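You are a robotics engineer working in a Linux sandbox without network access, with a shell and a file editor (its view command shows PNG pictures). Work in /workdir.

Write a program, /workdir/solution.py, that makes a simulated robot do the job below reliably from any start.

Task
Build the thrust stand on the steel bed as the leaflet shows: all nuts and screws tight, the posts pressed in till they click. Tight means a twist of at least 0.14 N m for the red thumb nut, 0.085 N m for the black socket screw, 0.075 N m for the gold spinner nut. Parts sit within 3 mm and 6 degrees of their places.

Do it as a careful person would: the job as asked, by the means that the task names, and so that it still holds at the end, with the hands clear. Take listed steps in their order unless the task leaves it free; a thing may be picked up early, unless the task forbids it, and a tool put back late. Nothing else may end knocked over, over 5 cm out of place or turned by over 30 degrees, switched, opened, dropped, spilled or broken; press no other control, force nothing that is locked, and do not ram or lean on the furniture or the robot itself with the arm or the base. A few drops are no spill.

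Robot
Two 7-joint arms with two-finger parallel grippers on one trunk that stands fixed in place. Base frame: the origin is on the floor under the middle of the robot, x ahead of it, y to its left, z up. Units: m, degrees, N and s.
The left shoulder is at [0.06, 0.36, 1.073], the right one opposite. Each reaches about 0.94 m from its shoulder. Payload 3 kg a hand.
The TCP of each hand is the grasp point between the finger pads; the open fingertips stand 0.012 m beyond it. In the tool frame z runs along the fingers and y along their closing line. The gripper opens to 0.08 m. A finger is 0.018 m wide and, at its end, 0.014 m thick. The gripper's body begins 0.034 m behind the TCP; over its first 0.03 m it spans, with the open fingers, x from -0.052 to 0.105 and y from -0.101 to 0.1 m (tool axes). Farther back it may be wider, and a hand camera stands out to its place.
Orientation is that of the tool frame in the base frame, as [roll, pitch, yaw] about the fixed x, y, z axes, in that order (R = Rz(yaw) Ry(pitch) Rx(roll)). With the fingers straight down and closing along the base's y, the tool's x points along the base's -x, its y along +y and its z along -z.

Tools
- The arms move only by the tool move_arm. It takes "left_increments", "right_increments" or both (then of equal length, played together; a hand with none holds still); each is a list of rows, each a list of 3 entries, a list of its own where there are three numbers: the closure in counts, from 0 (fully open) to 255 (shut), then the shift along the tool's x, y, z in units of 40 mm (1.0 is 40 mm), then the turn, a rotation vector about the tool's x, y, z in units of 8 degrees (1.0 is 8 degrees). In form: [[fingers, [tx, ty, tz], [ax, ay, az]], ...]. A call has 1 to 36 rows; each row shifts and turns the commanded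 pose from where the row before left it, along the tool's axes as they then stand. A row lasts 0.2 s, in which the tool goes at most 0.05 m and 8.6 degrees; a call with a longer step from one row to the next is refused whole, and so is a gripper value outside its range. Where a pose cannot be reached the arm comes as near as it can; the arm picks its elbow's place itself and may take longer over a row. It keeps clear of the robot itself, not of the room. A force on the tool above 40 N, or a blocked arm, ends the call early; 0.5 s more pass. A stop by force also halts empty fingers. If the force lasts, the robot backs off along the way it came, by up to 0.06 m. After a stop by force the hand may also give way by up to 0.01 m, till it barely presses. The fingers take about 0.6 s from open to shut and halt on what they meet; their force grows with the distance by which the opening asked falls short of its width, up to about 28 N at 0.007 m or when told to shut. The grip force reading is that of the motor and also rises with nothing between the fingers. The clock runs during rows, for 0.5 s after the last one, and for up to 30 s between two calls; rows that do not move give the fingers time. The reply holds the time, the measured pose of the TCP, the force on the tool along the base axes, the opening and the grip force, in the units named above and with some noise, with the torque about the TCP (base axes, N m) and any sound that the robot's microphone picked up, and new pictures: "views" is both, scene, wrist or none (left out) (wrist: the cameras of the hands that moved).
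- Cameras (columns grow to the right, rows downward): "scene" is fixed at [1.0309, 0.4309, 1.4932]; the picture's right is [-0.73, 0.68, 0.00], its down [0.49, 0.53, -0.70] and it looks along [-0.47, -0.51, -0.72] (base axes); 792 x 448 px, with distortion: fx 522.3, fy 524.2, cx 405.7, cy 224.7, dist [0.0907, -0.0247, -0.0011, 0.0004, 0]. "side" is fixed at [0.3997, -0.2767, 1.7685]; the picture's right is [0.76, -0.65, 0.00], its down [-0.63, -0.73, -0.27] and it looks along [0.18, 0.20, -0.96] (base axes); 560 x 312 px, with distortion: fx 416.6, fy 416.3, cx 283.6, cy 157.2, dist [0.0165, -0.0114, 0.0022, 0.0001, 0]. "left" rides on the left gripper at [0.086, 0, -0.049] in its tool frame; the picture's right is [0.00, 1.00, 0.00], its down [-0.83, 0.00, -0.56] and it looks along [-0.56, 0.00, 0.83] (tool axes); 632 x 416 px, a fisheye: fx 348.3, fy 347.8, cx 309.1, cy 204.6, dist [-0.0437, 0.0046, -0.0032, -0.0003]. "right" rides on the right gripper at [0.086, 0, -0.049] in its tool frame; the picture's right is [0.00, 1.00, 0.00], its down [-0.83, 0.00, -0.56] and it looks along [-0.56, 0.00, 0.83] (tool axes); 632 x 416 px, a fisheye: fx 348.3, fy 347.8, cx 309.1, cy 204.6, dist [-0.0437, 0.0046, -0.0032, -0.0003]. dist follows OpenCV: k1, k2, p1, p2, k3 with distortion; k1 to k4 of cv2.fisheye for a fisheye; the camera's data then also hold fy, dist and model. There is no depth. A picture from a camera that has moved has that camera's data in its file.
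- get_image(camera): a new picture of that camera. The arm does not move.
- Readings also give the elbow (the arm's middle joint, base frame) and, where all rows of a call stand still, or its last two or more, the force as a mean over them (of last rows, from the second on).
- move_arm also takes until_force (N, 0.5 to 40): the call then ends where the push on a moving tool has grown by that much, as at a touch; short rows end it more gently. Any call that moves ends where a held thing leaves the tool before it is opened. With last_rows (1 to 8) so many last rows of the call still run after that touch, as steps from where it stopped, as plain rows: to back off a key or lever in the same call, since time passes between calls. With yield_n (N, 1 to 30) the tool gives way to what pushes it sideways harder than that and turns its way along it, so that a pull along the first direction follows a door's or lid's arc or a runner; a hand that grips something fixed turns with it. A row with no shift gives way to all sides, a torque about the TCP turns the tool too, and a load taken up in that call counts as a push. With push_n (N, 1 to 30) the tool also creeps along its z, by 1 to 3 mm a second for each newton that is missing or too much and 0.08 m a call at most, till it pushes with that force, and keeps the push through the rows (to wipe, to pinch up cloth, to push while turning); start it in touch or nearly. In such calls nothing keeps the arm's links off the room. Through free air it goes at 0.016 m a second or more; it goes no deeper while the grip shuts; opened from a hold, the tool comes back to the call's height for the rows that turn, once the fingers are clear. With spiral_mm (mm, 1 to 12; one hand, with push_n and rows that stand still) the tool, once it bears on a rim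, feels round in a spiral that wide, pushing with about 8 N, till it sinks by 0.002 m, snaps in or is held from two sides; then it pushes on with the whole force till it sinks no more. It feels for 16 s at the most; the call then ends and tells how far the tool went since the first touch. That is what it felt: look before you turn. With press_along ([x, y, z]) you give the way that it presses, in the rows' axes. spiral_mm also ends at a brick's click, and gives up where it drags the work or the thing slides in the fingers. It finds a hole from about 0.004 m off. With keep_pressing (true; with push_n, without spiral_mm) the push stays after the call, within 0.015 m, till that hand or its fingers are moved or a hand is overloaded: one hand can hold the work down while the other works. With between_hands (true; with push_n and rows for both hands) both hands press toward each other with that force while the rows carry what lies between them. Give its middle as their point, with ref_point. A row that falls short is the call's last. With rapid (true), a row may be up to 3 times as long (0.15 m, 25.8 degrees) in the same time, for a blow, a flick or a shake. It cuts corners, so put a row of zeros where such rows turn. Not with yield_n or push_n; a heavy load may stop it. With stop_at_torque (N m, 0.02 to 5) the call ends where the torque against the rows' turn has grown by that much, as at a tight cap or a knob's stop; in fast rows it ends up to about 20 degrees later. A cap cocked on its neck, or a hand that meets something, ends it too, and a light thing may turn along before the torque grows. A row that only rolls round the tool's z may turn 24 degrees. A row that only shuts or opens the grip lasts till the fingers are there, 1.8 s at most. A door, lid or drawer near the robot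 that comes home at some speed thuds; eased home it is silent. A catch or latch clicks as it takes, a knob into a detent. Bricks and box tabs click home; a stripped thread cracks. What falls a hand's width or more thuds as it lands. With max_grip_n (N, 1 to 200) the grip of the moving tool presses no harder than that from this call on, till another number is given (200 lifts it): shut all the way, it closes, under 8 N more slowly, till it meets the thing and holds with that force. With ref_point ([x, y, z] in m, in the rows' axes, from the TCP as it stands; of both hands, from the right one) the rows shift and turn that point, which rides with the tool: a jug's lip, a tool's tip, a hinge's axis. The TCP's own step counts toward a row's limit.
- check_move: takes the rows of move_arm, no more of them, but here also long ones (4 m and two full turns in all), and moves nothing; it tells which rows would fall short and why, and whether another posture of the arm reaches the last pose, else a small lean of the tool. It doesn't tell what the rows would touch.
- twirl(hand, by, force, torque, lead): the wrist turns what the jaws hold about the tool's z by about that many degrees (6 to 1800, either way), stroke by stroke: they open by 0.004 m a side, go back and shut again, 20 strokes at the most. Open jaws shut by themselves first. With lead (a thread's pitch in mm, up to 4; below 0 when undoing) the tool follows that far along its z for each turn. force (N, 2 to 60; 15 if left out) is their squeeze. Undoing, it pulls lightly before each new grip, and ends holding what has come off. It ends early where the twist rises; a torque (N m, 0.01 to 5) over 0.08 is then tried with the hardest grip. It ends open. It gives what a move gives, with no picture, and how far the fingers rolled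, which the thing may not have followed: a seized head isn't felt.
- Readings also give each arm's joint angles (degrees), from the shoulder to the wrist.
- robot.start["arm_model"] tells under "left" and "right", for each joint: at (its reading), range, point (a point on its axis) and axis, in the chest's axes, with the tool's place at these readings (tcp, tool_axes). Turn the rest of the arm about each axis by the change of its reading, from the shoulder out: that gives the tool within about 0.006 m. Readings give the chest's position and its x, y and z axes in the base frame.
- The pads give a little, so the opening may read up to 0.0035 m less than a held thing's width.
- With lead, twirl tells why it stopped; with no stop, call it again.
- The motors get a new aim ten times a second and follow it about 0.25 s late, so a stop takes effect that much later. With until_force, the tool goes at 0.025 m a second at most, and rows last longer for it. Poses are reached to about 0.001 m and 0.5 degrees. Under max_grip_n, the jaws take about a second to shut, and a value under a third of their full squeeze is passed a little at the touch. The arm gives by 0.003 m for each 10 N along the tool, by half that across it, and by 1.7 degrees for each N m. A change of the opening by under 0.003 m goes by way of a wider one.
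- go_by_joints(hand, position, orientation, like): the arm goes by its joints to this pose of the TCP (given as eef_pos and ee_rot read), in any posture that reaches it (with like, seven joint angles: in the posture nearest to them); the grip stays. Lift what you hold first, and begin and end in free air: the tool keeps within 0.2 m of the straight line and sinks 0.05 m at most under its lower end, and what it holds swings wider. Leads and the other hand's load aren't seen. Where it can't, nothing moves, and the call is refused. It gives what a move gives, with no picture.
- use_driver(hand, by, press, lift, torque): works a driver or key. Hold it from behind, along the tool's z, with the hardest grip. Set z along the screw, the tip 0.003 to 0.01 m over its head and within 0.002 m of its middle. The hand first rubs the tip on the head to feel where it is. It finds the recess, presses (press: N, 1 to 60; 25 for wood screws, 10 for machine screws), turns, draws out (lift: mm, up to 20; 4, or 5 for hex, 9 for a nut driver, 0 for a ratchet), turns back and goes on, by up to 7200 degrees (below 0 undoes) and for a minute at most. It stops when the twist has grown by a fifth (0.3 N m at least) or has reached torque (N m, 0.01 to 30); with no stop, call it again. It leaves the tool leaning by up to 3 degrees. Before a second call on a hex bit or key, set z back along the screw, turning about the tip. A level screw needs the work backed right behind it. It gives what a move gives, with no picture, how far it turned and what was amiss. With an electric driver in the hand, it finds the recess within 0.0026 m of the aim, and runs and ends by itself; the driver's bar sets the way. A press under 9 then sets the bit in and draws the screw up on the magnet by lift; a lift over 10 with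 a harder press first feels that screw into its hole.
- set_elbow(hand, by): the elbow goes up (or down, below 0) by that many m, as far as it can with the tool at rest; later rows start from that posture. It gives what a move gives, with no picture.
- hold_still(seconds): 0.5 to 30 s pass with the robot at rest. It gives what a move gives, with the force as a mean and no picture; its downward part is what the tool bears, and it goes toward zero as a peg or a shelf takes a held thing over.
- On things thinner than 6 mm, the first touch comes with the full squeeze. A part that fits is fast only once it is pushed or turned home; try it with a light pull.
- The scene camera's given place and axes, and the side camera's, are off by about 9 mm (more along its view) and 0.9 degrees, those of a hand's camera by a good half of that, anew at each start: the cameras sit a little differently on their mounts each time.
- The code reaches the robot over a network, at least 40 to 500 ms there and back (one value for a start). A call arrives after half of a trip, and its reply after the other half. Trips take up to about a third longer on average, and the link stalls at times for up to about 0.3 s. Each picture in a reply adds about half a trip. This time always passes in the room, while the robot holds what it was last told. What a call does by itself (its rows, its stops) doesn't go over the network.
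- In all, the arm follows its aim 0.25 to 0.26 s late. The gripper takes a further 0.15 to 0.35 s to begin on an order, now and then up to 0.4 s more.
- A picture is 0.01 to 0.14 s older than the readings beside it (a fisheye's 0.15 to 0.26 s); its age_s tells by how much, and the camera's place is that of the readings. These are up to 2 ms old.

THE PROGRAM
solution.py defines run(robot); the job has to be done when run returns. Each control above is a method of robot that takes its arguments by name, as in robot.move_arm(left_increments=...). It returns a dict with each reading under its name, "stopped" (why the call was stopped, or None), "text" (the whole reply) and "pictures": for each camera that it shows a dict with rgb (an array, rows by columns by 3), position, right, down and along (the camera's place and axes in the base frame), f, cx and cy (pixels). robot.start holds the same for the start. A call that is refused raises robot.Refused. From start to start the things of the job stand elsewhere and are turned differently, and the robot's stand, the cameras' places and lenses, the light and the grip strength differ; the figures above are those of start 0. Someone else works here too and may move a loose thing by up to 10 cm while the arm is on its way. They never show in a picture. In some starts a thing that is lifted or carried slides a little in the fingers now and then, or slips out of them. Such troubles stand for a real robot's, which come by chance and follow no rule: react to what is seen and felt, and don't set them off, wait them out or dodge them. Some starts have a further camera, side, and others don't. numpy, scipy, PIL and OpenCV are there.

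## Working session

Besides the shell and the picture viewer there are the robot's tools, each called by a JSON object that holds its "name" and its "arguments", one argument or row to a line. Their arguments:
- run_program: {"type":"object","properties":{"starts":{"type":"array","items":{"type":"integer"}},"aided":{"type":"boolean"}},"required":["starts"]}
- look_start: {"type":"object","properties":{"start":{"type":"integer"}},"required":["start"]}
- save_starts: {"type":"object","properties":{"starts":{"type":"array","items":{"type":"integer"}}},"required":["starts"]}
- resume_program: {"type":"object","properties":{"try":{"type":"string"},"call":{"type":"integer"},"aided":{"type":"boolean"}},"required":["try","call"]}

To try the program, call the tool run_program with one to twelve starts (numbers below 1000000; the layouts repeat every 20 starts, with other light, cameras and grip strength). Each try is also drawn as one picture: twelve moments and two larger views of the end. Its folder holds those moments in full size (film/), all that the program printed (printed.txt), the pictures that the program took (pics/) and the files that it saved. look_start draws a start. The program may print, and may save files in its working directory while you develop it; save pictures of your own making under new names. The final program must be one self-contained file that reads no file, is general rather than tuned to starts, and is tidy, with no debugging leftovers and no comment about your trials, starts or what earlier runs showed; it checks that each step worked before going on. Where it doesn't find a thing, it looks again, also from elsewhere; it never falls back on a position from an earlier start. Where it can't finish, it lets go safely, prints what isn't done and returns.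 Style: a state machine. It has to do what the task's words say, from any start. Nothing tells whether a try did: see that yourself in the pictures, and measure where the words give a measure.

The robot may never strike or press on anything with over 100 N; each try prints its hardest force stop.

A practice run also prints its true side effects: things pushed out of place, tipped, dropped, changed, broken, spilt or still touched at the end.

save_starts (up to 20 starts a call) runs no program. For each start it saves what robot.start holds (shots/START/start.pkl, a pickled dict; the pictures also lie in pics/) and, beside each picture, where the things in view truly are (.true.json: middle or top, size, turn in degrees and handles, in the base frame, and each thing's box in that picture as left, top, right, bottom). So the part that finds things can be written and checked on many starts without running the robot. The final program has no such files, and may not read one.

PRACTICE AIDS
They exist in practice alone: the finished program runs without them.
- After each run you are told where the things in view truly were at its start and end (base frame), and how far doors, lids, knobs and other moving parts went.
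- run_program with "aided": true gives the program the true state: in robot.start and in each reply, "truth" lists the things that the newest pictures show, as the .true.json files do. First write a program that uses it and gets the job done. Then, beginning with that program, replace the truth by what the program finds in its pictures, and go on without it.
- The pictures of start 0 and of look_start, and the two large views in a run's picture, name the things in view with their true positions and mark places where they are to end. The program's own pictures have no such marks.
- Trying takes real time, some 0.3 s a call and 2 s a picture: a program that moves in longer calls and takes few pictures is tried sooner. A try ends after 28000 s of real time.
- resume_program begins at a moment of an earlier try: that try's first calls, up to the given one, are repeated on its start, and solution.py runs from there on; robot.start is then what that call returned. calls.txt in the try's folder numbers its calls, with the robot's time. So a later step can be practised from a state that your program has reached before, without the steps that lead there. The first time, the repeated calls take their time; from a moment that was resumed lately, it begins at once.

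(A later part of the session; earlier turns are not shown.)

```bash
cd /workdir/dev && cat p1_geometry.py p2_shapes.py
```

```text
"""Builds the thrust stand of the leaflet with a two-armed robot.

A state machine walks through the leaflet's steps. Every part is found with a
hand camera by fitting its shape to the pictures, is looked at again just
before it is gripped and once more in the fingers, is set in by feel, and is
checked in its place before the next step begins.
"""
import functools
import math
from dataclasses import dataclass

import cv2
import numpy as np
from scipy.spatial import ConvexHull
from scipy.spatial.transform import Rotation

MM = 0.001
UP = np.array([0.0, 0.0, 1.0])


# --------------------------------------------------------------------------
# Poses (4 x 4 matrices)
# --------------------------------------------------------------------------

def shift(x=0.0, y=0.0, z=0.0):
    pose = np.eye(4)
    pose[:3, 3] = x, y, z
    return pose


def turn(axis, degrees):
    pose = np.eye(4)
    pose[:3, :3] = Rotation.from_euler(axis, degrees, degrees=True).as_matrix()
    return pose


def flat(x, y, z, yaw=0.0):
    return shift(x, y, z) @ turn("z", yaw)


def raised(pose, height):
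    return shift(z=height) @ pose


def inverse(pose):
    return np.linalg.inv(pose)


def apply(pose, points):
    return np.asarray(points, float) @ pose[:3, :3].T + pose[:3, 3]


def yaw_of(pose):
    return math.degrees(math.atan2(pose[1, 0], pose[0, 0]))


def lean_of(pose):
    """Angle between the pose's z axis and straight up."""
    return math.degrees(math.acos(np.clip(pose[2, 2], -1, 1)))


def wrap(angle, period=360.0):
    return (angle + period / 2) % period - period / 2


def angle_between(a, b):
    return math.degrees(Rotation.from_matrix(a[:3, :3].T @ b[:3, :3]).magnitude())


def distance(a, b):
    return float(np.linalg.norm(a[:3, 3] - b[:3, 3]))


def unit(vectors):
    vectors = np.asarray(vectors, float)
    return vectors / (np.linalg.norm(vectors, axis=-1, keepdims=True) + 1e-12)


def pointing_down(position, yaw=0.0, tilt=0.0):
    """Tool pose with the fingers down. At yaw 0 the camera is on the robot's
    side; a positive tilt, about the closing line, lowers the camera."""
    return flat(*position, yaw) @ turn("y", 180.0 - tilt)


# --------------------------------------------------------------------------
# Shapes: unions of convex solids, drawn in millimetres
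# --------------------------------------------------------------------------

def box(x, y, z):
    return np.array([[a, b, c] for a in x for b in y for c in z], float)


def circle(radius, x=0.0, y=0.0, z=0.0, sides=24):
    angles = np.linspace(0, 2 * math.pi, sides, endpoint=False)
    return np.stack([x + radius * np.cos(angles), y + radius * np.sin(angles), z + 0 * angles], 1)


def lathe(*profile, x=0.0, y=0.0, sides=24):
    """Solid of revolution through the given (radius, height) pairs."""
    return np.vstack([circle(radius, x, y, z, sides) for radius, z in profile])


def rod(radius, z, x=0.0, y=0.0, sides=24):
    return lathe((radius, z[0]), (radius, z[1]), x=x, y=y, sides=sides)


def slab(x, y, z, corner):
    """Box with rounded upright edges."""
    return np.vstack([rod(corner, z, a, b, 20) for a in (x[0] + corner, x[1] - corner)
                      for b in (y[0] + corner, y[1] - corner)])


def panel(x, y, z):
    return box(x, y, [z])[[0, 1, 3, 2]]


def cut_up(start, end, spacing):
    count = max(1, round(np.linalg.norm(end - start) / spacing))
    return start + (np.arange(count)[:, None] + 0.5) / count * (end - start)


class Shape:
    """Convex solids, each with its paint, and marks (holes, labels) on top faces.

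    It holds points along all edges, each with its direction and the normals of
    the two faces that meet there, and points spread over the painted faces."""

    def __init__(self, solids, marks=(), spacing=2.0):
        hulls = [ConvexHull(corners * MM) for _, corners in solids]
        self.corners = np.vstack([hull.points[hull.vertices] for hull in hulls])
        planes = [np.unique(hull.equations.round(6), axis=0) for hull in hulls]
        self.planes = np.vstack(planes)
        self.first_planes = np.cumsum([0] + [len(p) for p in planes[:-1]])
        self.centre = (self.corners.min(0) + self.corners.max(0)) / 2
        self.radius = np.linalg.norm(self.corners - self.centre, axis=1).max()
        self.height = self.corners[:, 2].max()
        self._trace_edges(hulls, marks, spacing * MM)
        self._spread_skin(hulls, [paint for paint, _ in solids], marks, 1.5 * spacing * MM)
        outermost = np.vstack([self.corners, self.points])
        self.probes = outermost[np.unique(np.round(outermost / (4 * MM)), axis=0, return_index=True)[1]]

    def depth(self, points):
        """How far each point lies outside the shape (below 0: inside)."""
        beyond = points @ self.planes[:, :3].T + self.planes[:, 3]
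        return np.maximum.reduceat(beyond, self.first_planes, axis=1).min(1)

    def shades(self, points, eye):
        """Which of the points the shape hides from an eye."""
        beyond = points @ self.planes[:, :3].T + self.planes[:, 3] + 0.1 * MM
        rate = (eye - points) @ self.planes[:, :3].T + 1e-12
        crossing = -beyond / rate
        enter = np.maximum.reduceat(np.where(rate < 0, crossing, 0), self.first_planes, axis=1)
        leave = np.minimum.reduceat(np.where(rate > 0, crossing, 1), self.first_planes, axis=1)
        return (np.maximum(enter, 0) < np.minimum(leave, 1)).any(1)

    def _trace_edges(self, hulls, marks, spacing):
        rows = []
        for hull in hulls:
            for face, (corners, others) in enumerate(zip(hull.simplices, hull.neighbors)):
                for skipped, other in enumerate(others):
                    normals = hull.equations[[face, other], :3]
                    if other > face and normals[0] @ normals[1] < 0.9999:
                        start, end = hull.points[np.delete(corners, skipped)]
                        rows += [(point, unit(end - start), *normals)
                                 for point in cut_up(start, end, spacing)]
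        rows = np.array(rows)
        points, first, second = rows[:, 0], rows[:, 2], rows[:, 3]
        cosine = (first * second).sum(1, keepdims=True)
        free = np.ones(len(rows), bool)
        for face, other in ((first, second), (second, first)):
            onward = unit(other - cosine * face)
            free &= (cosine[:, 0] > 0.7) | (self.depth(points + 0.5 * MM * (onward - face)) > 0)
        rows = list(rows[free & (self.depth(points) > -0.05 * MM)])
        solid_count = len(rows)
        for _, line in marks:
            for start, end in zip(line * MM, np.roll(line, -1, 0) * MM):
                rows += [(point, unit(end - start), UP, UP) for point in cut_up(start, end, spacing)]
        rows = np.array(rows)
        self.points, self.along, self.faces = rows[:, 0], rows[:, 1], rows[:, 2:]
        self.marked = np.arange(len(rows)) >= solid_count
        self.sharp = self.marked | ((rows[:, 2] * rows[:, 3]).sum(1) < 0.7)

    def _spread_skin(self, hulls, paints, marks, spacing):
        dice = np.random.default_rng(0)
        points, normals, names = [], [], []
        for hull, paint in zip(hulls, paints):
            corners = hull.points[hull.simplices]
            areas = np.linalg.norm(np.cross(*(corners[:, 1:] - corners[:, :1]).swapaxes(0, 1)), axis=1)
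            picks = dice.choice(len(areas), int(hull.area / spacing ** 2) + 1, p=areas / areas.sum())
            points.append((dice.dirichlet([1, 1, 1], len(picks))[..., None] * corners[picks]).sum(1))
            normals.append(hull.equations[picks, :3])
            names += [paint or ""] * len(picks)
        points, normals, names = np.vstack(points), np.vstack(normals), np.array(names, "U8")
        for paint, line in marks:
            inside = (np.abs(points / MM - line.mean(0)) < np.ptp(line, axis=0) / 2 + 0.01).all(1)
            names[inside] = paint or ""
        bare = self.depth(points + 0.2 * MM * normals) > 0
        self.skin, self.skin_normals, self.paints = points[bare], normals[bare], names[bare]


STUDS = (-82.0, -129.0)
SCREW_HOLES = (24.0, -24.0)
GUARD_RADIUS = 79.0
GUARD_SPOTS = circle(GUARD_RADIUS, sides=3)[:, :2]
RACK_HOLES = (-45.0, 0.0, 45.0)


def blade(side):
    stations = ((6, -3.5, 4), (16, -5.7, 5.5), (28, -7.8, 6.8), (35, -8.3, 6.3), (42, -8.6, 4.8),
                (50, -8.9, 2.8), (56, -8.6, 0.4), (61, -7.6, -2.8), (63.3, -6.5, -4.8))
    return np.array([[side * x, side * y, z] for x, *edges in stations for y in edges for z in (4, 5)])


def ring_wall(index, pieces=36):
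    ends = [index, (index + 1) % pieces]
    return np.vstack([circle(r, z=z, sides=pieces)[ends] for r in (69.2, 73.6) for z in (0, 16)])


BED = Shape([("steel", slab((-151.5, 91.5), (-80, 80), (-10, 0), 8))]
            + [(None, rod(3, (0, 46), x, sides=12)) for x in STUDS] + [(None, rod(4.5, (0, 9), sides=12))],
            [("black", circle(4.1, x, y)) for x, y in GUARD_SPOTS], spacing=6)
SPACER = Shape([("brass", box((-35.5, 35.5), (-12, 12), (0, 12)))],
               [(None, circle(3.3, x, z=12, sides=16)) for x in (-23.5, 23.5)])
CELL = Shape([("silver", box((-141, 34), (-12, 12), (0, 22))), (None, rod(2.5, (22, 26.5), sides=12))],
             [("red", panel((-119, -92), (-8, 8), 22))]
             + [(None, circle(3.3, x, z=22, sides=16)) for x in STUDS]
             + [(None, circle(3.0, x, z=22, sides=16)) for x in SCREW_HOLES], spacing=3)
THUMB_NUT = Shape([("red", lathe((8.3, 0), (9.8, 3.5), (9.8, 14)))], [(None, circle(3.2, z=14, sides=16))])
MOTOR = Shape([("black", box((-33, 33), (-16, 16), (8, 14))),
               ("black", box((-33, 33), (-16, -12.7), (0, 8))), ("black", box((-33, 33), (12.7, 16), (0, 8))),
               ("black", rod(14, (14, 30))), (None, rod(14, (30, 32))), (None, rod(2.5, (32, 48), sides=12))],
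              [(None, circle(14, z=32))])
SCREW = Shape([("black", lathe((2, 0), (3, 1.3), (3, 12), sides=16)),
               ("black", lathe((5, 12), (5, 17.4), (4.3, 18), sides=16))], spacing=1.5)
DRIVER = Shape([(None, rod(2.8, (0, 62), sides=12)), ("blue", lathe((8, 62), (12.5, 67.5), (12.7, 135))),
                (None, lathe((12.5, 135), (12.5, 140.5), (9, 143)))], spacing=3)
PROPELLER = Shape([("pink", rod(6.75, (0, 9))), ("pink", blade(1)), ("pink", blade(-1))],
                  [(None, circle(2.6, z=9, sides=12))])
SPINNER = Shape([("brass", lathe((7.95, 0), (7.9, 8), (7.2, 13), (4.5, 18), (0.8, 22)))])
POST = Shape([(None, lathe((2.5, 0), (4, 2), (4, 8), sides=16)), (None, rod(8, (8, 10))),
              (None, lathe((6.45, 10), (6.45, 63), (6, 63.5))),
              (None, lathe((3, 63.5), (3, 73.5), (1.2, 75.5), sides=16))])
RING = Shape([("orange", ring_wall(index)) for index in range(36)]
             + [("orange", rod(8, (0, 16), x, y)) for x, y in GUARD_SPOTS],
             [(None, circle(3.4, x, y, 16, 16)) for x, y in GUARD_SPOTS], spacing=5)
RACK = Shape([("wood", box((-62.5, 62.5), (-15, 15), (0, 14)))], spacing=3)
DRIVER_STAND = Shape([("wood", box((-22, 22), (-17, 17), (0, 40))), ("wood", box((-112, -22), (-17, 17), (0, 14)))],
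                     [(None, circle(3.2, x, z=14, sides=12)) for x in (-91, -49)], spacing=3)
PROPELLER_STAND = Shape([("wood", box((-21, 21), (-15, 15), (0, 6))), (None, rod(4, (6, 13), sides=12)),
                         (None, rod(2, (13, 26), sides=12))], spacing=3)
LEAFLET = Shape([("white", np.vstack([box((0, 4), (-210, 210), [5]), box((152, 156), (-210, 210), [265])])),
                 (None, np.vstack([box((10, 190), (-205, 205), [0]), box([154], (-205, 205), [255])]))],
                spacing=12)


@dataclass(eq=False)
class Kind:
    """A sort of thing. Lengths are in millimetres, in the shape's own frame."""
    name: str
    shape: Shape
    level: float             # height of the outline that shows from above
    period: float = 0.0      # it looks the same after such a turn; 0: round
    grips: tuple = ()        # (point between the pads, yaw of the closing line, width)
    falls: tuple = ()        # (roll, pitch) of the other ways it can lie
    two_sided: bool = False  # upside down is as good as upright
    rights_itself: float = 0.0   # lean from which it settles upright when let go


def round_grip(height, width):
    return (((0, 0, height), 90, width),)


WALL_GRIPS = tuple(((71.4 * math.cos(math.radians(angle)), 71.4 * math.sin(math.radians(angle)), 11), angle, 4.5)
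                   for angle in (60, 180, 300, 35, 155, 275, 85, 205, 325))
KINDS = {kind.name: kind for kind in (
    Kind("bed", BED, 0, 360),
    Kind("leaflet", LEAFLET, 5, 360),
    Kind("rack", RACK, 14, 180),
    Kind("driver stand", DRIVER_STAND, 14, 360),
    Kind("propeller stand", PROPELLER_STAND, 6, 180),
    Kind("spacer", SPACER, 12, 180, (((0, 0, 11), 90, 24), ((0, 0, 6), 0, 71)), ((90, 0),), True, 35),
    Kind("load cell", CELL, 22, 360, (((-53.5, 0, 12), 90, 24),), ((90, 0), (-90, 0)), False, 25),
    Kind("thumb nut", THUMB_NUT, 14, 0, round_grip(10.5, 20), ((0, 90), (0, 180)), False, 25),
    Kind("motor", MOTOR, 14, 180, (((0, 0, 12), 90, 32), ((0, 0, 12), 0, 66)), ((90, 0),), False, 20),
    Kind("screw", SCREW, 17, 0, round_grip(17.5, 10), ((0, 81), (0, 180)), False, 4),
    Kind("driver", DRIVER, 143, 0, round_grip(113, 25), ((0, 90),)),
    Kind("propeller", PROPELLER, 5, 180, (((0, 0, 8.5), 90, 13.5),), ((180, 0),), False, 40),
    Kind("spinner nut", SPINNER, 12, 0, round_grip(10, 16), ((0, 92),), False, 24),
    Kind("post", POST, 63, 0, round_grip(45, 13), ((0, 92),)),
    Kind("guard ring", RING, 16, 120, WALL_GRIPS, (), True, 40),
)}


@dataclass(eq=False)
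class Thing:
    kind: Kind
    pose: np.ndarray = None

    @property
    def centre(self):
        return apply(self.pose, self.kind.shape.centre)
```

```bash
cd /workdir/dev && cat p3_vision.py
```

```text
# --------------------------------------------------------------------------
# Pictures
# --------------------------------------------------------------------------

def ramp(value, low, high):
    return np.clip((value - low) / (high - low), 0, 1)


def likeness(paint, rgb):
    """How well colours (0 to 255) agree with a paint, from 0 to 1."""
    colours = np.asarray(rgb, np.float32).reshape(-1, 1, 3)
    hue, saturation, value = cv2.cvtColor(colours, cv2.COLOR_RGB2HSV).reshape(-1, 3).T

    def tinted(middle, width, least):
        near = ramp(np.abs(wrap(hue - middle)), width + 6, width)
        return near * ramp(saturation, least - 0.12, least) * ramp(value, 20, 35)

    agreement = {
        "black": lambda: ramp(value, 70, 45) * ramp(saturation * value, 26, 16),
        "silver": lambda: ramp(saturation, 0.3, 0.15) * ramp(value, 45, 70),
        "white": lambda: ramp(saturation, 0.25, 0.15) * ramp(value, 70, 100),
        "red": lambda: tinted(0, 7, 0.5),
        "orange": lambda: tinted(16, 12, 0.5),
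        "wood": lambda: tinted(30, 10, 0.3),
        "brass": lambda: tinted(47, 12, 0.3),
        "green": lambda: tinted(125, 28, 0.22),
        "steel": lambda: tinted(215, 18, 0.3),
        "blue": lambda: tinted(222, 14, 0.6),
        "pink": lambda: tinted(332, 18, 0.35),
    }[paint]()
    return agreement.reshape(np.shape(rgb)[:-1])


def contrast(step, mean):
    """A colour step relative to the colour about it, with brightness played
    down so that shadows count for little."""
    size = np.linalg.norm(mean, axis=-1, keepdims=True) + 1e-6
    shade = (step * mean).sum(-1, keepdims=True) * mean / size ** 2
    return (step - 0.6 * shade) / (size + 40)


def saturate(strength):
    return strength ** 2 / (strength ** 2 + 0.035 ** 2)


def edge_field(image):
    """Edges as complex numbers: size from 0 to 1, angle twice that of the normal."""
    mean = cv2.GaussianBlur(image, (0, 0), 2.0)
    across = contrast(cv2.Sobel(image, -1, 1, 0, scale=0.25), mean)
    down = contrast(cv2.Sobel(image, -1, 0, 1, scale=0.25), mean)
    field = ((across + 1j * down) ** 2).sum(-1)
    return (field / (np.abs(field) + 0.05 ** 2)).astype(np.complex64)


class View:
    """A picture of a hand's fisheye camera. The mount, shared by all views of
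    that camera, tells how the camera really sits relative to its given pose."""

    def __init__(self, picture, mount, tool, opening):
        self.rgb = np.asarray(picture["rgb"])
        self.focus = np.array([picture["f"], picture["fy"]])
        self.middle = np.array([picture["cx"], picture["cy"]])
        self.lens = np.append(np.array(picture["dist"], float)[::-1], 1.0)
        self.given = shift(*picture["position"])
        axes = np.array([picture["right"], picture["down"], picture["along"]]).T
        self.given[:3, :3] = Rotation.from_matrix(axes).as_matrix()
        self.mount, self.tool = mount, tool
        self.fingers = finger_shape(round(opening / MM))

    @property
    def pose(self):
        return self.given @ self.mount

    def project(self, points):
        pose = self.pose
        seen = (points - pose[:3, 3]) @ pose[:3, :3]
        off_axis = np.hypot(seen[..., 0], seen[..., 1]) + 1e-12
        angle = np.arctan2(off_axis, seen[..., 2])
        bent = angle * np.polyval(self.lens, np.minimum(angle, 1.3) ** 2)
        return seen[..., :2] * (bent / off_axis)[..., None] * self.focus + self.middle

    def holds(self, pixels, border=4):
        inside = (pixels > border) & (pixels < np.array(self.rgb.shape[1::-1]) - 1 - border)
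        return inside.all(-1) & (np.linalg.norm((pixels - self.middle) / self.focus, axis=-1) < 1.0)

    def colours(self, pixels):
        return sample(self.rgb.astype(np.float32), pixels)

    def clear_of_fingers(self, pixels):
        clear = np.ones(self.rgb.shape[:2], np.float32)
        for corners in apply(self.tool, self.fingers.corners).reshape(-1, 8, 3):
            cv2.fillConvexPoly(clear, cv2.convexHull(self.project(corners).astype(np.int32)), 0)
        return sample(cv2.erode(clear, np.ones((15, 15))), pixels)

    def sees(self, points, blockers):
        """Which points are in the picture, and hidden neither by the fingers
        nor by the blockers, which are (shape, pose) pairs."""
        seen = self.holds(self.project(points))
        eye = self.pose[:3, 3]
        for shape, pose in [(self.fingers, self.tool)] + list(blockers):
            back = inverse(pose)
            local, local_eye = apply(back, points), apply(back, eye)
            miss = np.cross(unit(local - local_eye), shape.centre - local_eye)
            near = np.flatnonzero(seen & (np.linalg.norm(miss, axis=1) < shape.radius))
            if len(near):
                seen[near] = ~shape.shades(local[near], local_eye)
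        return seen


def sample(image, pixels):
    return cv2.remap(image, pixels.astype(np.float32), None, cv2.INTER_LINEAR,
                     borderMode=cv2.BORDER_REPLICATE)


@functools.lru_cache(maxsize=None)
def finger_shape(opening_mm):
    return Shape([(None, box(*limits.T / MM)) for limits in finger_boxes(opening_mm * MM)], spacing=20)


# --------------------------------------------------------------------------
# Fitting a shape to pictures
# --------------------------------------------------------------------------

def twist_pose(twist):
    pose = shift(*twist[:3])
    pose[:3, :3] = Rotation.from_rotvec(twist[3:]).as_matrix()
    return pose


def pose_twist(pose):
    return np.append(pose[:3, 3], Rotation.from_matrix(pose[:3, :3]).as_rotvec())


def spread(x=0.0, y=0.0, z=0.0, roll=0.0, pitch=0.0, yaw=0.0):
    """Uncertainty of a pose, from millimetres and degrees."""
    return np.append(np.array([x, y, z]) * MM, np.radians([roll, pitch, yaw])) + 1e-7


class Outline:
    """The edge points of a shape that a view shows."""

    def __init__(self, shape, pose, view, blockers=(), marks_only=False):
        to_eye = unit(apply(inverse(pose), view.pose[:3, 3]) - shape.points)
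        facing = (shape.faces * to_eye[:, None]).sum(-1)
        rim = facing[:, 0] * facing[:, 1] < 0
        crease = shape.sharp & (facing.min(1) > 0.15)
        chosen = np.flatnonzero(crease & shape.marked if marks_only else rim | crease)
        chosen = chosen[view.sees(apply(pose, shape.points[chosen]), [(shape, pose), *blockers])]
        self.view = view
        self.local, self.along = shape.points[chosen], shape.along[chosen]
        self.weights = np.where(rim | shape.marked, 1.0, 0.4)[chosen]
        self.place(pose)

    def place(self, pose):
        self.points = apply(pose, self.local)
        self.pixels = self.view.project(self.points)
        nudged = self.view.project(self.points[:, None] + 1e-5 * np.eye(3))
        self.slopes = (nudged - self.pixels[:, None]) / 1e-5
        self.tangents = unit(((self.along @ pose[:3, :3].T)[..., None] * self.slopes).sum(1))
        self.normals = self.tangents[:, ::-1] * [1, -1]

    def motion(self, frame):
        """Pixel motion (points, 6, 2) for a small twist of the shape in a frame."""
        slopes = self.slopes.swapaxes(1, 2)
        turning = np.cross((self.points - frame[:3, 3])[:, None], slopes)
        return np.concatenate([slopes @ frame[:3, :3], turning @ frame[:3, :3]], -1).swapaxes(1, 2)

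    def match(self, reach):
        """Offset, along each normal, of the best edge within about so many
        pixels, and how clear that edge is."""
        steps = np.arange(-2 * reach - 1.5, 2 * reach + 1.51, 0.5)
        line = self.pixels[:, None] + steps[:, None] * self.normals[:, None]
        image = self.view.rgb.astype(np.float32)
        colours = sum(sample(image, line + side * self.tangents[:, None]) for side in (-1, 0, 1)) / 3
        strength = np.linalg.norm(contrast(colours[:, 4:] - colours[:, :-4],
                                           colours.mean(1, keepdims=True)), axis=-1)
        before, here, after = strength[:, :-2], strength[:, 1:-1], strength[:, 2:]
        peak = (here >= before) & (here > after)
        offsets = steps[3:-3] + 0.25 * (before - after) / np.minimum(before + after - 2 * here, -1e-9)
        merit = np.where(peak, np.sqrt(here) * saturate(here) * np.exp(-0.5 * (offsets / reach) ** 2), 0)
        best = np.arange(len(merit)), merit.argmax(1)
        return np.where(peak[best], offsets[best], 0), np.where(peak[best], saturate(here[best]), 0)


def outlines(shape, pose, views, blockers, marks_only=False):
    found = [Outline(shape, pose, view, blockers, marks_only) for view in views]
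    return [outline for outline in found if len(outline.points) >= 8]


def search(shape, pose, views, frame, span, blockers=()):
    """The best pose on a grid of twists, within a span about the given one."""
    lines = outlines(shape, pose, views, blockers)
    if not lines:
        return pose
    motions = [line.motion(frame) for line in lines]
    pixels = span * np.linalg.norm(np.vstack(motions), axis=-1).mean(0)
    for stride in np.arange(1.5, 12, 0.25):
        halves = np.round(pixels / stride).astype(int)
        if np.prod(2 * halves + 1) < 6000:
            break
    axes = [np.linspace(-1, 1, 2 * half + 1) * width * (half > 0) for half, width in zip(halves, span)]
    twists = np.stack(np.meshgrid(*axes, indexing="ij"), -1).reshape(-1, 6)
    total, count = np.zeros(len(twists)), 0
    for line, motion in zip(lines, motions):
        field = edge_field(line.view.rgb.astype(np.float32))
        field = cv2.GaussianBlur(np.dstack([field.real, field.imag]), (0, 0), stride / 2)
        few = slice(None, None, len(motion) // 120 + 1)
        found = sample(field, line.pixels[few, None] + twists @ motion[few])
        angles = 2 * np.arctan2(line.normals[few, 1], line.normals[few, 0])
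        wanted = np.stack([np.cos(angles), np.sin(angles)], -1)[:, None]
        total += line.weights[few] @ np.maximum((found * wanted).sum(-1), 0)
        count += line.weights[few].sum()
    best = twists[np.argmax(total / count * (1 - 0.08 * ((twists / span) ** 2).sum(1)))]
    return frame @ twist_pose(best) @ inverse(frame) @ pose


def refine(shape, pose, views, frame, doubt, blockers=(), reaches=(3, 2, 1.5, 1, 1),
           marks_only=False, mount_doubt=None):
    """Moves the pose, and with mount_doubt also the views' mount, till the
    shape's edges lie on those in the pictures."""
    mount = views[0].mount
    stiffness = np.append(doubt, spread() if mount_doubt is None else mount_doubt) ** -2.0
    twist, start = np.zeros(6), inverse(frame) @ pose
    for index, reach in enumerate(reaches):
        if index % 3 == 0:
            lines = outlines(shape, pose, views, blockers, marks_only)
        if not lines:
            break
        rows, offsets, weights = [], [], []
        for line in lines:
            line.place(pose)
            offset, clearness = line.match(reach)
            motion = np.hstack([line.motion(frame @ shift(*twist[:3])), -line.motion(line.view.pose)])
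            rows.append((motion * line.normals[:, None]).sum(-1))
            offsets.append(offset)
            weights.append(clearness * line.weights)
        rows, offsets, weights = np.vstack(rows), np.hstack(offsets), np.hstack(weights)
        drift = np.append(twist, 0 * twist if mount_doubt is None else pose_twist(mount))
        step = np.zeros(12)
        for _ in range(4):
            trust = 0.5 * weights / (1 + ((offsets - rows @ step) / (0.5 * reach)) ** 2) ** 2
            step = np.linalg.solve(rows.T * trust @ rows + np.diag(stiffness),
                                   rows.T @ (trust * offsets) - stiffness * drift)
        twist += step[:6]
        pose = frame @ twist_pose(twist) @ start
        if mount_doubt is not None:
            mount[:] = mount @ twist_pose(step[6:])
    return pose


def agreement(shape, pose, views, blockers=()):
    """The share of the shape's edges, and of its paint, that the views bear out."""
    hits, edges, painted = 0.0, 0.0, []
    for line in outlines(shape, pose, views, blockers):
        offsets, clearness = line.match(1.0)
        hits += line.weights @ (clearness * np.exp(-0.5 * (offsets / 0.9) ** 2))
        edges += line.weights.sum()
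        to_eye = unit(apply(inverse(pose), line.view.pose[:3, 3]) - shape.skin)
        chosen = np.flatnonzero(((shape.skin_normals * to_eye).sum(1) > 0.3) & (shape.paints != ""))
        chosen = chosen[line.view.sees(apply(pose, shape.skin[chosen]), [(shape, pose), *blockers])]
        for paint in set(shape.paints[chosen]):
            points = apply(pose, shape.skin[chosen[shape.paints[chosen] == paint]])
            painted += list(likeness(paint, line.view.colours(line.view.project(points)[None])[0]))
    return hits / max(edges, 12), float(np.mean(painted)) if painted else 1.0


def nearest_views(point, views, count=3):
    showing = [view for view in views if view.sees(point[None], ())[0]]
    return sorted(showing, key=lambda view: np.linalg.norm(view.pose[:3, 3] - point))[:count]


# --------------------------------------------------------------------------
# Searching the bench
# --------------------------------------------------------------------------

class TopView:
    """Several views laid over each other in one level plane; rows run along y."""

    def __init__(self, views, area, height, step):
        self.step = step
        self.xs, self.ys = (np.arange(low, high, step) for low, high in area)
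        grid = np.stack(np.broadcast_arrays(self.xs[None], self.ys[:, None], height), -1)
        self.layers, self.weights = [], []
        for view in views:
            pixels = view.project(grid)
            rise = view.pose[2, 3] - height
            sharpness = (rise / np.linalg.norm(grid - view.pose[:3, 3], axis=-1)) ** 6 / rise ** 2
            smooth = cv2.GaussianBlur(view.rgb.astype(np.float32), (0, 0), 0.35 * step * view.focus[0] / rise)
            self.layers.append(sample(smooth, pixels))
            self.weights.append(sharpness * view.holds(pixels) * view.clear_of_fingers(pixels))
        self.weights = (self.weights / (np.sum(self.weights, 0) + 1e-3)).astype(np.float32)

    def blend(self, measure):
        return sum(weight * measure(layer) for layer, weight in zip(self.layers, self.weights))

    def paint(self, name):
        return self.blend(lambda layer: likeness(name, layer)).astype(np.float32)


def resting(shape, roll=0.0, pitch=0.0):
    """Pose of a shape that lies, so turned, on the plane z = 0 with its middle over the origin."""
    pose = turn("y", pitch) @ turn("x", roll)
    x, y, _ = apply(pose, shape.centre)
    return shift(-x, -y, -apply(pose, shape.corners)[:, 2].min()) @ pose


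def likely_spots(shape, rest, level, yaws, views, area, count):
    """Poses (the rest pose, shifted and turned) that make the shape's outline at
    a level, and its main paint, agree best with the views."""
    step = float(np.clip(shape.radius / 28, 1.5 * MM, 5 * MM))
    top = TopView(views, area, level, step)
    above = apply(inverse(rest), [0, 0, 10.0])
    facing = shape.faces @ unit(above)
    points, skin = apply(rest, shape.points), apply(rest, shape.skin)
    shown = ((facing.max(1) > 0.01) & (shape.sharp | (facing.min(1) <= 0.01))
             & (np.abs(points[:, 2] - level) < 9 * MM) & ~shape.shades(shape.points, above))
    names, counts = np.unique(shape.paints[shape.paints != ""], return_counts=True)
    paint = names[counts.argmax()] if len(names) else None
    painted = (shape.paints == paint) & (np.abs(skin[:, 2] - level) < 25 * MM) & ~shape.shades(shape.skin, above)
    edges = cv2.GaussianBlur(top.blend(edge_field).view(np.float32).reshape(len(top.ys), -1, 2), (0, 0), 0.7)
    maps = [edges[..., 0], edges[..., 1]] + ([top.paint(paint)] if painted.any() else [])
    half = int(np.linalg.norm(skin[:, :2], axis=1).max() / step) + 6

    def stamp(spots, values, yaw):
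        kernel = np.zeros((2 * half + 1, 2 * half + 1), np.float32)
        columns, rows = (np.round(apply(turn("z", yaw), spots)[:, :2] / step).astype(int) + half).T
        np.add.at(kernel, (rows, columns), values)
        return kernel

    best, best_yaw = np.full(maps[0].shape, -1.0), np.zeros(maps[0].shape)
    for yaw in yaws:
        along = shape.along[shown] @ (turn("z", yaw) @ rest)[:2, :3].T
        wanted = -(along[:, 0] + 1j * along[:, 1]) ** 2 / max(shown.sum(), 1)
        kernels = [stamp(points[shown], wanted.real, yaw), stamp(points[shown], wanted.imag, yaw)]
        inside, whole = stamp(skin[painted], 1, yaw) > 0, np.uint8(stamp(skin, 1, yaw) > 0)
        around = cv2.dilate(whole, np.ones((9, 9))) - cv2.dilate(whole, np.ones((5, 5)))
        kernels.append(np.float32(0.5 * inside / max(inside.sum(), 1) - 0.4 * around / around.sum()))
        response = sum(cv2.filter2D(image, -1, kernel, borderType=cv2.BORDER_CONSTANT)
                       for image, kernel in zip(maps, kernels))
        best_yaw[response > best] = yaw
        best = np.maximum(best, response)
    rows, columns = np.nonzero(best >= cv2.dilate(best, np.ones((9, 9))))
    order = np.argsort(-best[rows, columns])[:count]
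    return [flat(top.xs[column], top.ys[row], 0, best_yaw[row, column]) @ rest
            for row, column in zip(rows[order], columns[order])]


def upright_frame(shape, pose):
    return shift(*apply(pose, shape.centre))


def merit(shape, pose, views, blockers=()):
    edges, paint = agreement(shape, pose, views, blockers)
    return edges * (0.4 + 0.6 * min(1.0, paint / 0.6))


def settle_on(kind, pose, views, blockers, span_mm, rise_mm=0.0):
    """Fits a thing that lies flat near the given pose; gives its pose and merit."""
    shape = kind.shape
    turns = kind.period > 0 or 30 < lean_of(pose) < 150
    span_degrees = min(12.0, math.degrees(span_mm * MM / shape.radius)) * turns
    pose = search(shape, pose, views, upright_frame(shape, pose),
                  spread(span_mm, span_mm, yaw=span_degrees), blockers)
    pose = refine(shape, pose, views, upright_frame(shape, pose), spread(3, 3, rise_mm, yaw=5 * turns), blockers)
    return pose, merit(shape, pose, views, blockers)
```

```bash
cd /workdir/dev && cat p4_arm.py p5_bench.py
```

```text
# --------------------------------------------------------------------------
# The arms: reach and clearance
# --------------------------------------------------------------------------

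CAMERA_ON_TOOL = np.array([0.086, 0.0, -0.049])
CAMERA_SLANT = 34.2
FINGERTIP = 12 * MM
FULL_OPENING = 80 * MM
HAND_BOXES = np.array([
    [[-22, -104, -60], [22, 104, -34]],
    [[-30, -104, -110], [30, 104, -60]],
    [[-30, -92, -152], [30, 92, -110]],
    [[-45, -45, -160], [45, 45, -100]],
    [[-53, -18, -84], [-20, 18, -39]],
    [[20, -9, -98], [80, 9, -68]],
    [[74, -18, -84], [114, 18, -46]],
]) * MM
CORNER_PICKS = np.array([[i, j, k] for i in (0, 1) for j in (0, 1) for k in (0, 1)])


def finger_boxes(opening):
    """Boxes round both fingers, in the tool frame."""
    inner = opening / 2
    boxes = []
    for half, thick, top, end in ((9, 14, -6, 12), (10.5, 21, -18, -6), (10.5, 27, -34, -18)):
        outer = inner + thick * MM
        boxes.append([[-half * MM, inner, top * MM], [half * MM, outer, end * MM]])
        boxes.append([[-half * MM, -outer, top * MM], [half * MM, -inner, end * MM]])
    return np.array(boxes)


def box_corners(boxes):
    return boxes[:, CORNER_PICKS, np.arange(3)].reshape(-1, 3)


def gap_to_boxes(points, boxes):
    """Least signed distance from any of the points to any of the boxes."""
    if not len(points):
        return 1.0
    beyond = np.maximum(boxes[:, None, 0] - points, points - boxes[:, None, 1])
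    outside = np.linalg.norm(np.maximum(beyond, 0), axis=-1)
    return float((outside + np.minimum(beyond.max(-1), 0)).min())


class ArmModel:
    """Kinematics of one arm, from the joint axes that the robot reports."""

    def __init__(self, start, side):
        model = start["arm_model"][side]
        chest = np.array(start["chest position"], float)
        self.at = np.radians(model["at"])
        self.limits = np.radians(model["range"])
        self.points = np.array(model["point"], float) + chest
        self.axes = unit(model["axis"])
        self.tool = shift(*(np.array(model["tcp"]) + chest))
        self.tool[:3, :3] = Rotation.from_matrix(np.array(model["tool_axes"]).T).as_matrix()
        self.sense = float(np.sign(self.axes[0, 2]))

    def forward(self, joints):
        """Tool poses, joint points and joint axes for rows of joint angles."""
        pose = np.tile(np.eye(4), (len(joints), 1, 1))
        points, axes = [], []
        for point, axis, angle in zip(self.points, self.axes, (joints - self.at).T):
            points.append(pose[:, :3, :3] @ point + pose[:, :3, 3])
            axes.append(pose[:, :3, :3] @ axis)
            step = np.tile(np.eye(4), (len(joints), 1, 1))
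            step[:, :3, :3] = Rotation.from_rotvec(angle[:, None] * axis).as_matrix()
            step[:, :3, 3] = point - step[:, :3, :3] @ point
            pose = pose @ step
        return pose @ self.tool, np.stack(points, 1), np.stack(axes, 1)

    def solve(self, poses, elbow_out=0.0):
        """Joint angles for each pose with the elbow so far left of upright, and
        how many degrees they stay inside the limits (below 0: out of reach)."""
        poses = np.asarray(poses)
        ahead = poses[:, :3, 3] - 0.2 * poses[:, :3, 2] - self.points[0]
        bearing = np.arctan2(ahead[:, 1], ahead[:, 0])
        leftward = np.stack([-np.sin(bearing), np.cos(bearing), 0 * bearing], 1)
        yaw = np.arctan2(-poses[:, 0, 1], poses[:, 1, 1])
        joints = np.tile(np.radians([0.0, 25.0, 0.0, 125.0, 0.0, 40.0, 0.0]), (len(poses), 1))
        joints[:, 2] = -self.sense * np.sign(elbow_out)
        joints[:, 0] = self.sense * bearing - joints[:, 2]
        joints[:, 6] = self.sense * (bearing - yaw)
        for _ in range(30):
            tool, points, axes = self.forward(joints)
            twist = poses[:, :3, :3] @ tool[:, :3, :3].transpose(0, 2, 1)
            posture, posture_slope = -0.2 * joints[:, 2], np.zeros((len(poses), 7))
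            posture_slope[:, 2] = 0.2
            if elbow_out:
                posture = elbow_out - ((points[:, 3] - self.points[0]) * leftward).sum(1)
                swing = np.cross(axes[:, :3], points[:, 3:4] - points[:, :3])
                posture_slope[:, :3] = (swing * leftward[:, None]).sum(-1)
            miss = np.hstack([poses[:, :3, 3] - tool[:, :3, 3],
                              0.2 * Rotation.from_matrix(twist).as_rotvec(), posture[:, None]])
            if np.abs(miss).max() < 1e-4:
                break
            sweep = np.cross(axes, tool[:, None, :3, 3] - points)
            slope = np.concatenate([sweep, 0.2 * axes, posture_slope[..., None]], -1)
            normal = slope @ slope.transpose(0, 2, 1) + 1e-5 * np.eye(7)
            step = np.linalg.solve(normal, slope @ miss[..., None])[..., 0]
            joints += step / np.maximum(1, np.abs(step).max(1, keepdims=True) / 0.4)
        middle = self.limits.mean(1)
        joints = middle + wrap(joints - middle, 2 * math.pi)
        room = np.minimum(joints - self.limits[:, 0], self.limits[:, 1] - joints)
        room[:, 3] = np.minimum(room[:, 3], joints[:, 3] - math.radians(28))
        return joints, np.where(np.abs(miss).max(1) < 5e-4, np.degrees(room.min(1)), -1.0)

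    def spheres(self, joints):
        """Centres (rows, spheres, 3) and radii of balls that cover the arm's links."""
        tool, points, axes = self.forward(joints)
        elbow, wrist, down = points[:, 3], points[:, 4], tool[:, :3, 2]
        flange = tool[:, :3, 3] - 0.207 * down
        balls = [(points[:, 2], 0.065), ((points[:, 0] + points[:, 2]) / 2, 0.065),
                 (elbow + 0.055 * axes[:, 3], 0.062), (elbow - 0.055 * axes[:, 3], 0.062),
                 (0.7 * elbow + 0.3 * wrist, 0.075), (0.35 * elbow + 0.65 * wrist, 0.06),
                 (wrist, 0.055), (wrist + 0.07 * axes[:, 5], 0.06),
                 (flange, 0.052), (flange - 0.04 * down, 0.052)]
        return np.stack([centre for centre, _ in balls], 1), np.array([r for _, r in balls])


# --------------------------------------------------------------------------
# The bench: what is known to stand where
# --------------------------------------------------------------------------

USUAL_BENCH_HEIGHT = 0.74
BENCH_BORDER = 24 * MM
FINGER_ROOM, HAND_ROOM, ARM_ROOM = 1.2 * MM, 5 * MM, 5 * MM
SURE_MERIT, LEAST_MERIT = 0.42, 0.25


class Bench:
    def __init__(self):
        self.height = USUAL_BENCH_HEIGHT
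        self.wall = None
        self.things = []

    def add(self, name, pose=None):
        self.things.append(Thing(KINDS[name], pose))
        return self.things[-1]

    def known(self, skip=None):
        return [thing for thing in self.things if thing.pose is not None and thing is not skip]

    def blockers(self, skip=None):
        return [(thing.kind.shape, thing.pose) for thing in self.known(skip)]

    def near(self, point, reach, skip=None):
        return [thing for thing in self.known(skip)
                if np.linalg.norm(thing.centre - point) < reach + thing.kind.shape.radius]

    def gaps(self, points, things):
        """Distance of each point from the bench top, the wall and the things."""
        gaps = points[:, 2] - self.height
        if self.wall is not None:
            gaps = np.minimum(gaps, points[:, 1] - np.polyval(self.wall, points[:, 0]))
        for thing in things:
            gaps = np.minimum(gaps, thing.kind.shape.depth(apply(inverse(thing.pose), points)))
        return gaps

    def hand_slack(self, tool, opening):
        """Spare room of the fingers, and of the rest of the hand, at a tool pose."""
        slack = []
        for boxes, room in ((finger_boxes(opening), FINGER_ROOM), (HAND_BOXES, HAND_ROOM)):
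            corners = apply(tool, box_corners(boxes))
            middle = corners.mean(0)
            reach = np.linalg.norm(corners - middle, axis=1).max() + 30 * MM
            things = self.near(middle, reach)
            points = np.vstack([np.empty((0, 3))] + [apply(thing.pose, thing.kind.shape.probes) for thing in things])
            points = apply(inverse(tool), points[np.linalg.norm(points - middle, axis=1) < reach])
            slack.append(min(gap_to_boxes(points, boxes), self.gaps(corners, things).min()) - room)
        return slack

    def arm_slack(self, arm, joints):
        centres, radii = arm.spheres(joints)
        tall = [thing for thing in self.known() if thing.kind.shape.height > 100 * MM]
        return (self.gaps(centres.reshape(-1, 3), tall).reshape(len(joints), -1) - radii).min(1) - ARM_ROOM

    def thing_gap(self, shape, pose, skip=None):
        """Least distance from a shape at a pose to the known things."""
        things = self.near(apply(pose, shape.centre), shape.radius + 60 * MM, skip)
        gaps = [1.0]
        for thing in things:
            between = inverse(thing.pose) @ pose
            gaps.append(thing.kind.shape.depth(apply(between, shape.probes)).min())
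            gaps.append(shape.depth(apply(inverse(between), thing.kind.shape.probes)).min())
        return min(gaps)

    def find_wall(self, views, area):
        """The bench stands against a wall on the right, just beyond its mat."""
        top = TopView(views, area, self.height, 2 * MM)
        mat = cv2.morphologyEx(np.uint8(top.paint("green") > 0.5), cv2.MORPH_OPEN, np.ones((7, 7)))
        columns = np.flatnonzero(mat.sum(0) > 20)
        if len(columns) < 50:
            return False
        xs, ys = top.xs[columns], top.ys[mat[:, columns].argmax(0)]
        line = [0.0, np.percentile(ys, 25)]
        for tolerance in (15 * MM, 6 * MM, 3 * MM):
            close = np.abs(ys - np.polyval(line, xs)) < tolerance
            if close.sum() > 20:
                line = np.polyfit(xs[close], ys[close], 1)
        self.wall = np.array(line) - [0, BENCH_BORDER]
        self.mat_front = xs[0]
        return True

    def detect(self, kind, views, area, support=None, fall=(0, 0), count=5):
        """Where things of a kind may lie that are not known yet: (merit, pose), best first."""
        shape = kind.shape
        rest = raised(resting(shape, *fall), self.height if support is None else support)
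        if fall == (0, 0):
            level, period = rest[2, 3] + kind.level * MM, kind.period
        else:
            level, period = np.percentile(apply(rest, shape.points)[:, 2], 70), 360 * (fall != (0, 180))
        stride = np.clip(math.degrees(5 * MM / shape.radius), 5, 20)
        yaws = np.linspace(0, period, max(1, round(period / stride)), endpoint=False)
        if kind.name == "leaflet":
            yaws = np.arange(-30, 31, 2.5)
        found = []
        for spot in likely_spots(shape, rest, level, yaws, views, area, count):
            frame = upright_frame(shape, spot)
            turned = frame @ turn("z", 180) @ inverse(frame) @ spot
            for pose in [spot, turned][:1 + (period == 360 and kind.name != "leaflet")]:
                seeing = nearest_views(frame[:3, 3], views) or views
                if self.thing_gap(shape, pose) > -4 * MM:
                    pose, score = settle_on(kind, pose, seeing, self.blockers(), max(4, shape.radius / MM / 12))
                    if self.thing_gap(shape, pose) > -2 * MM:
                        found.append((score, pose))
        return sorted(found, key=lambda entry: -entry[0])
```

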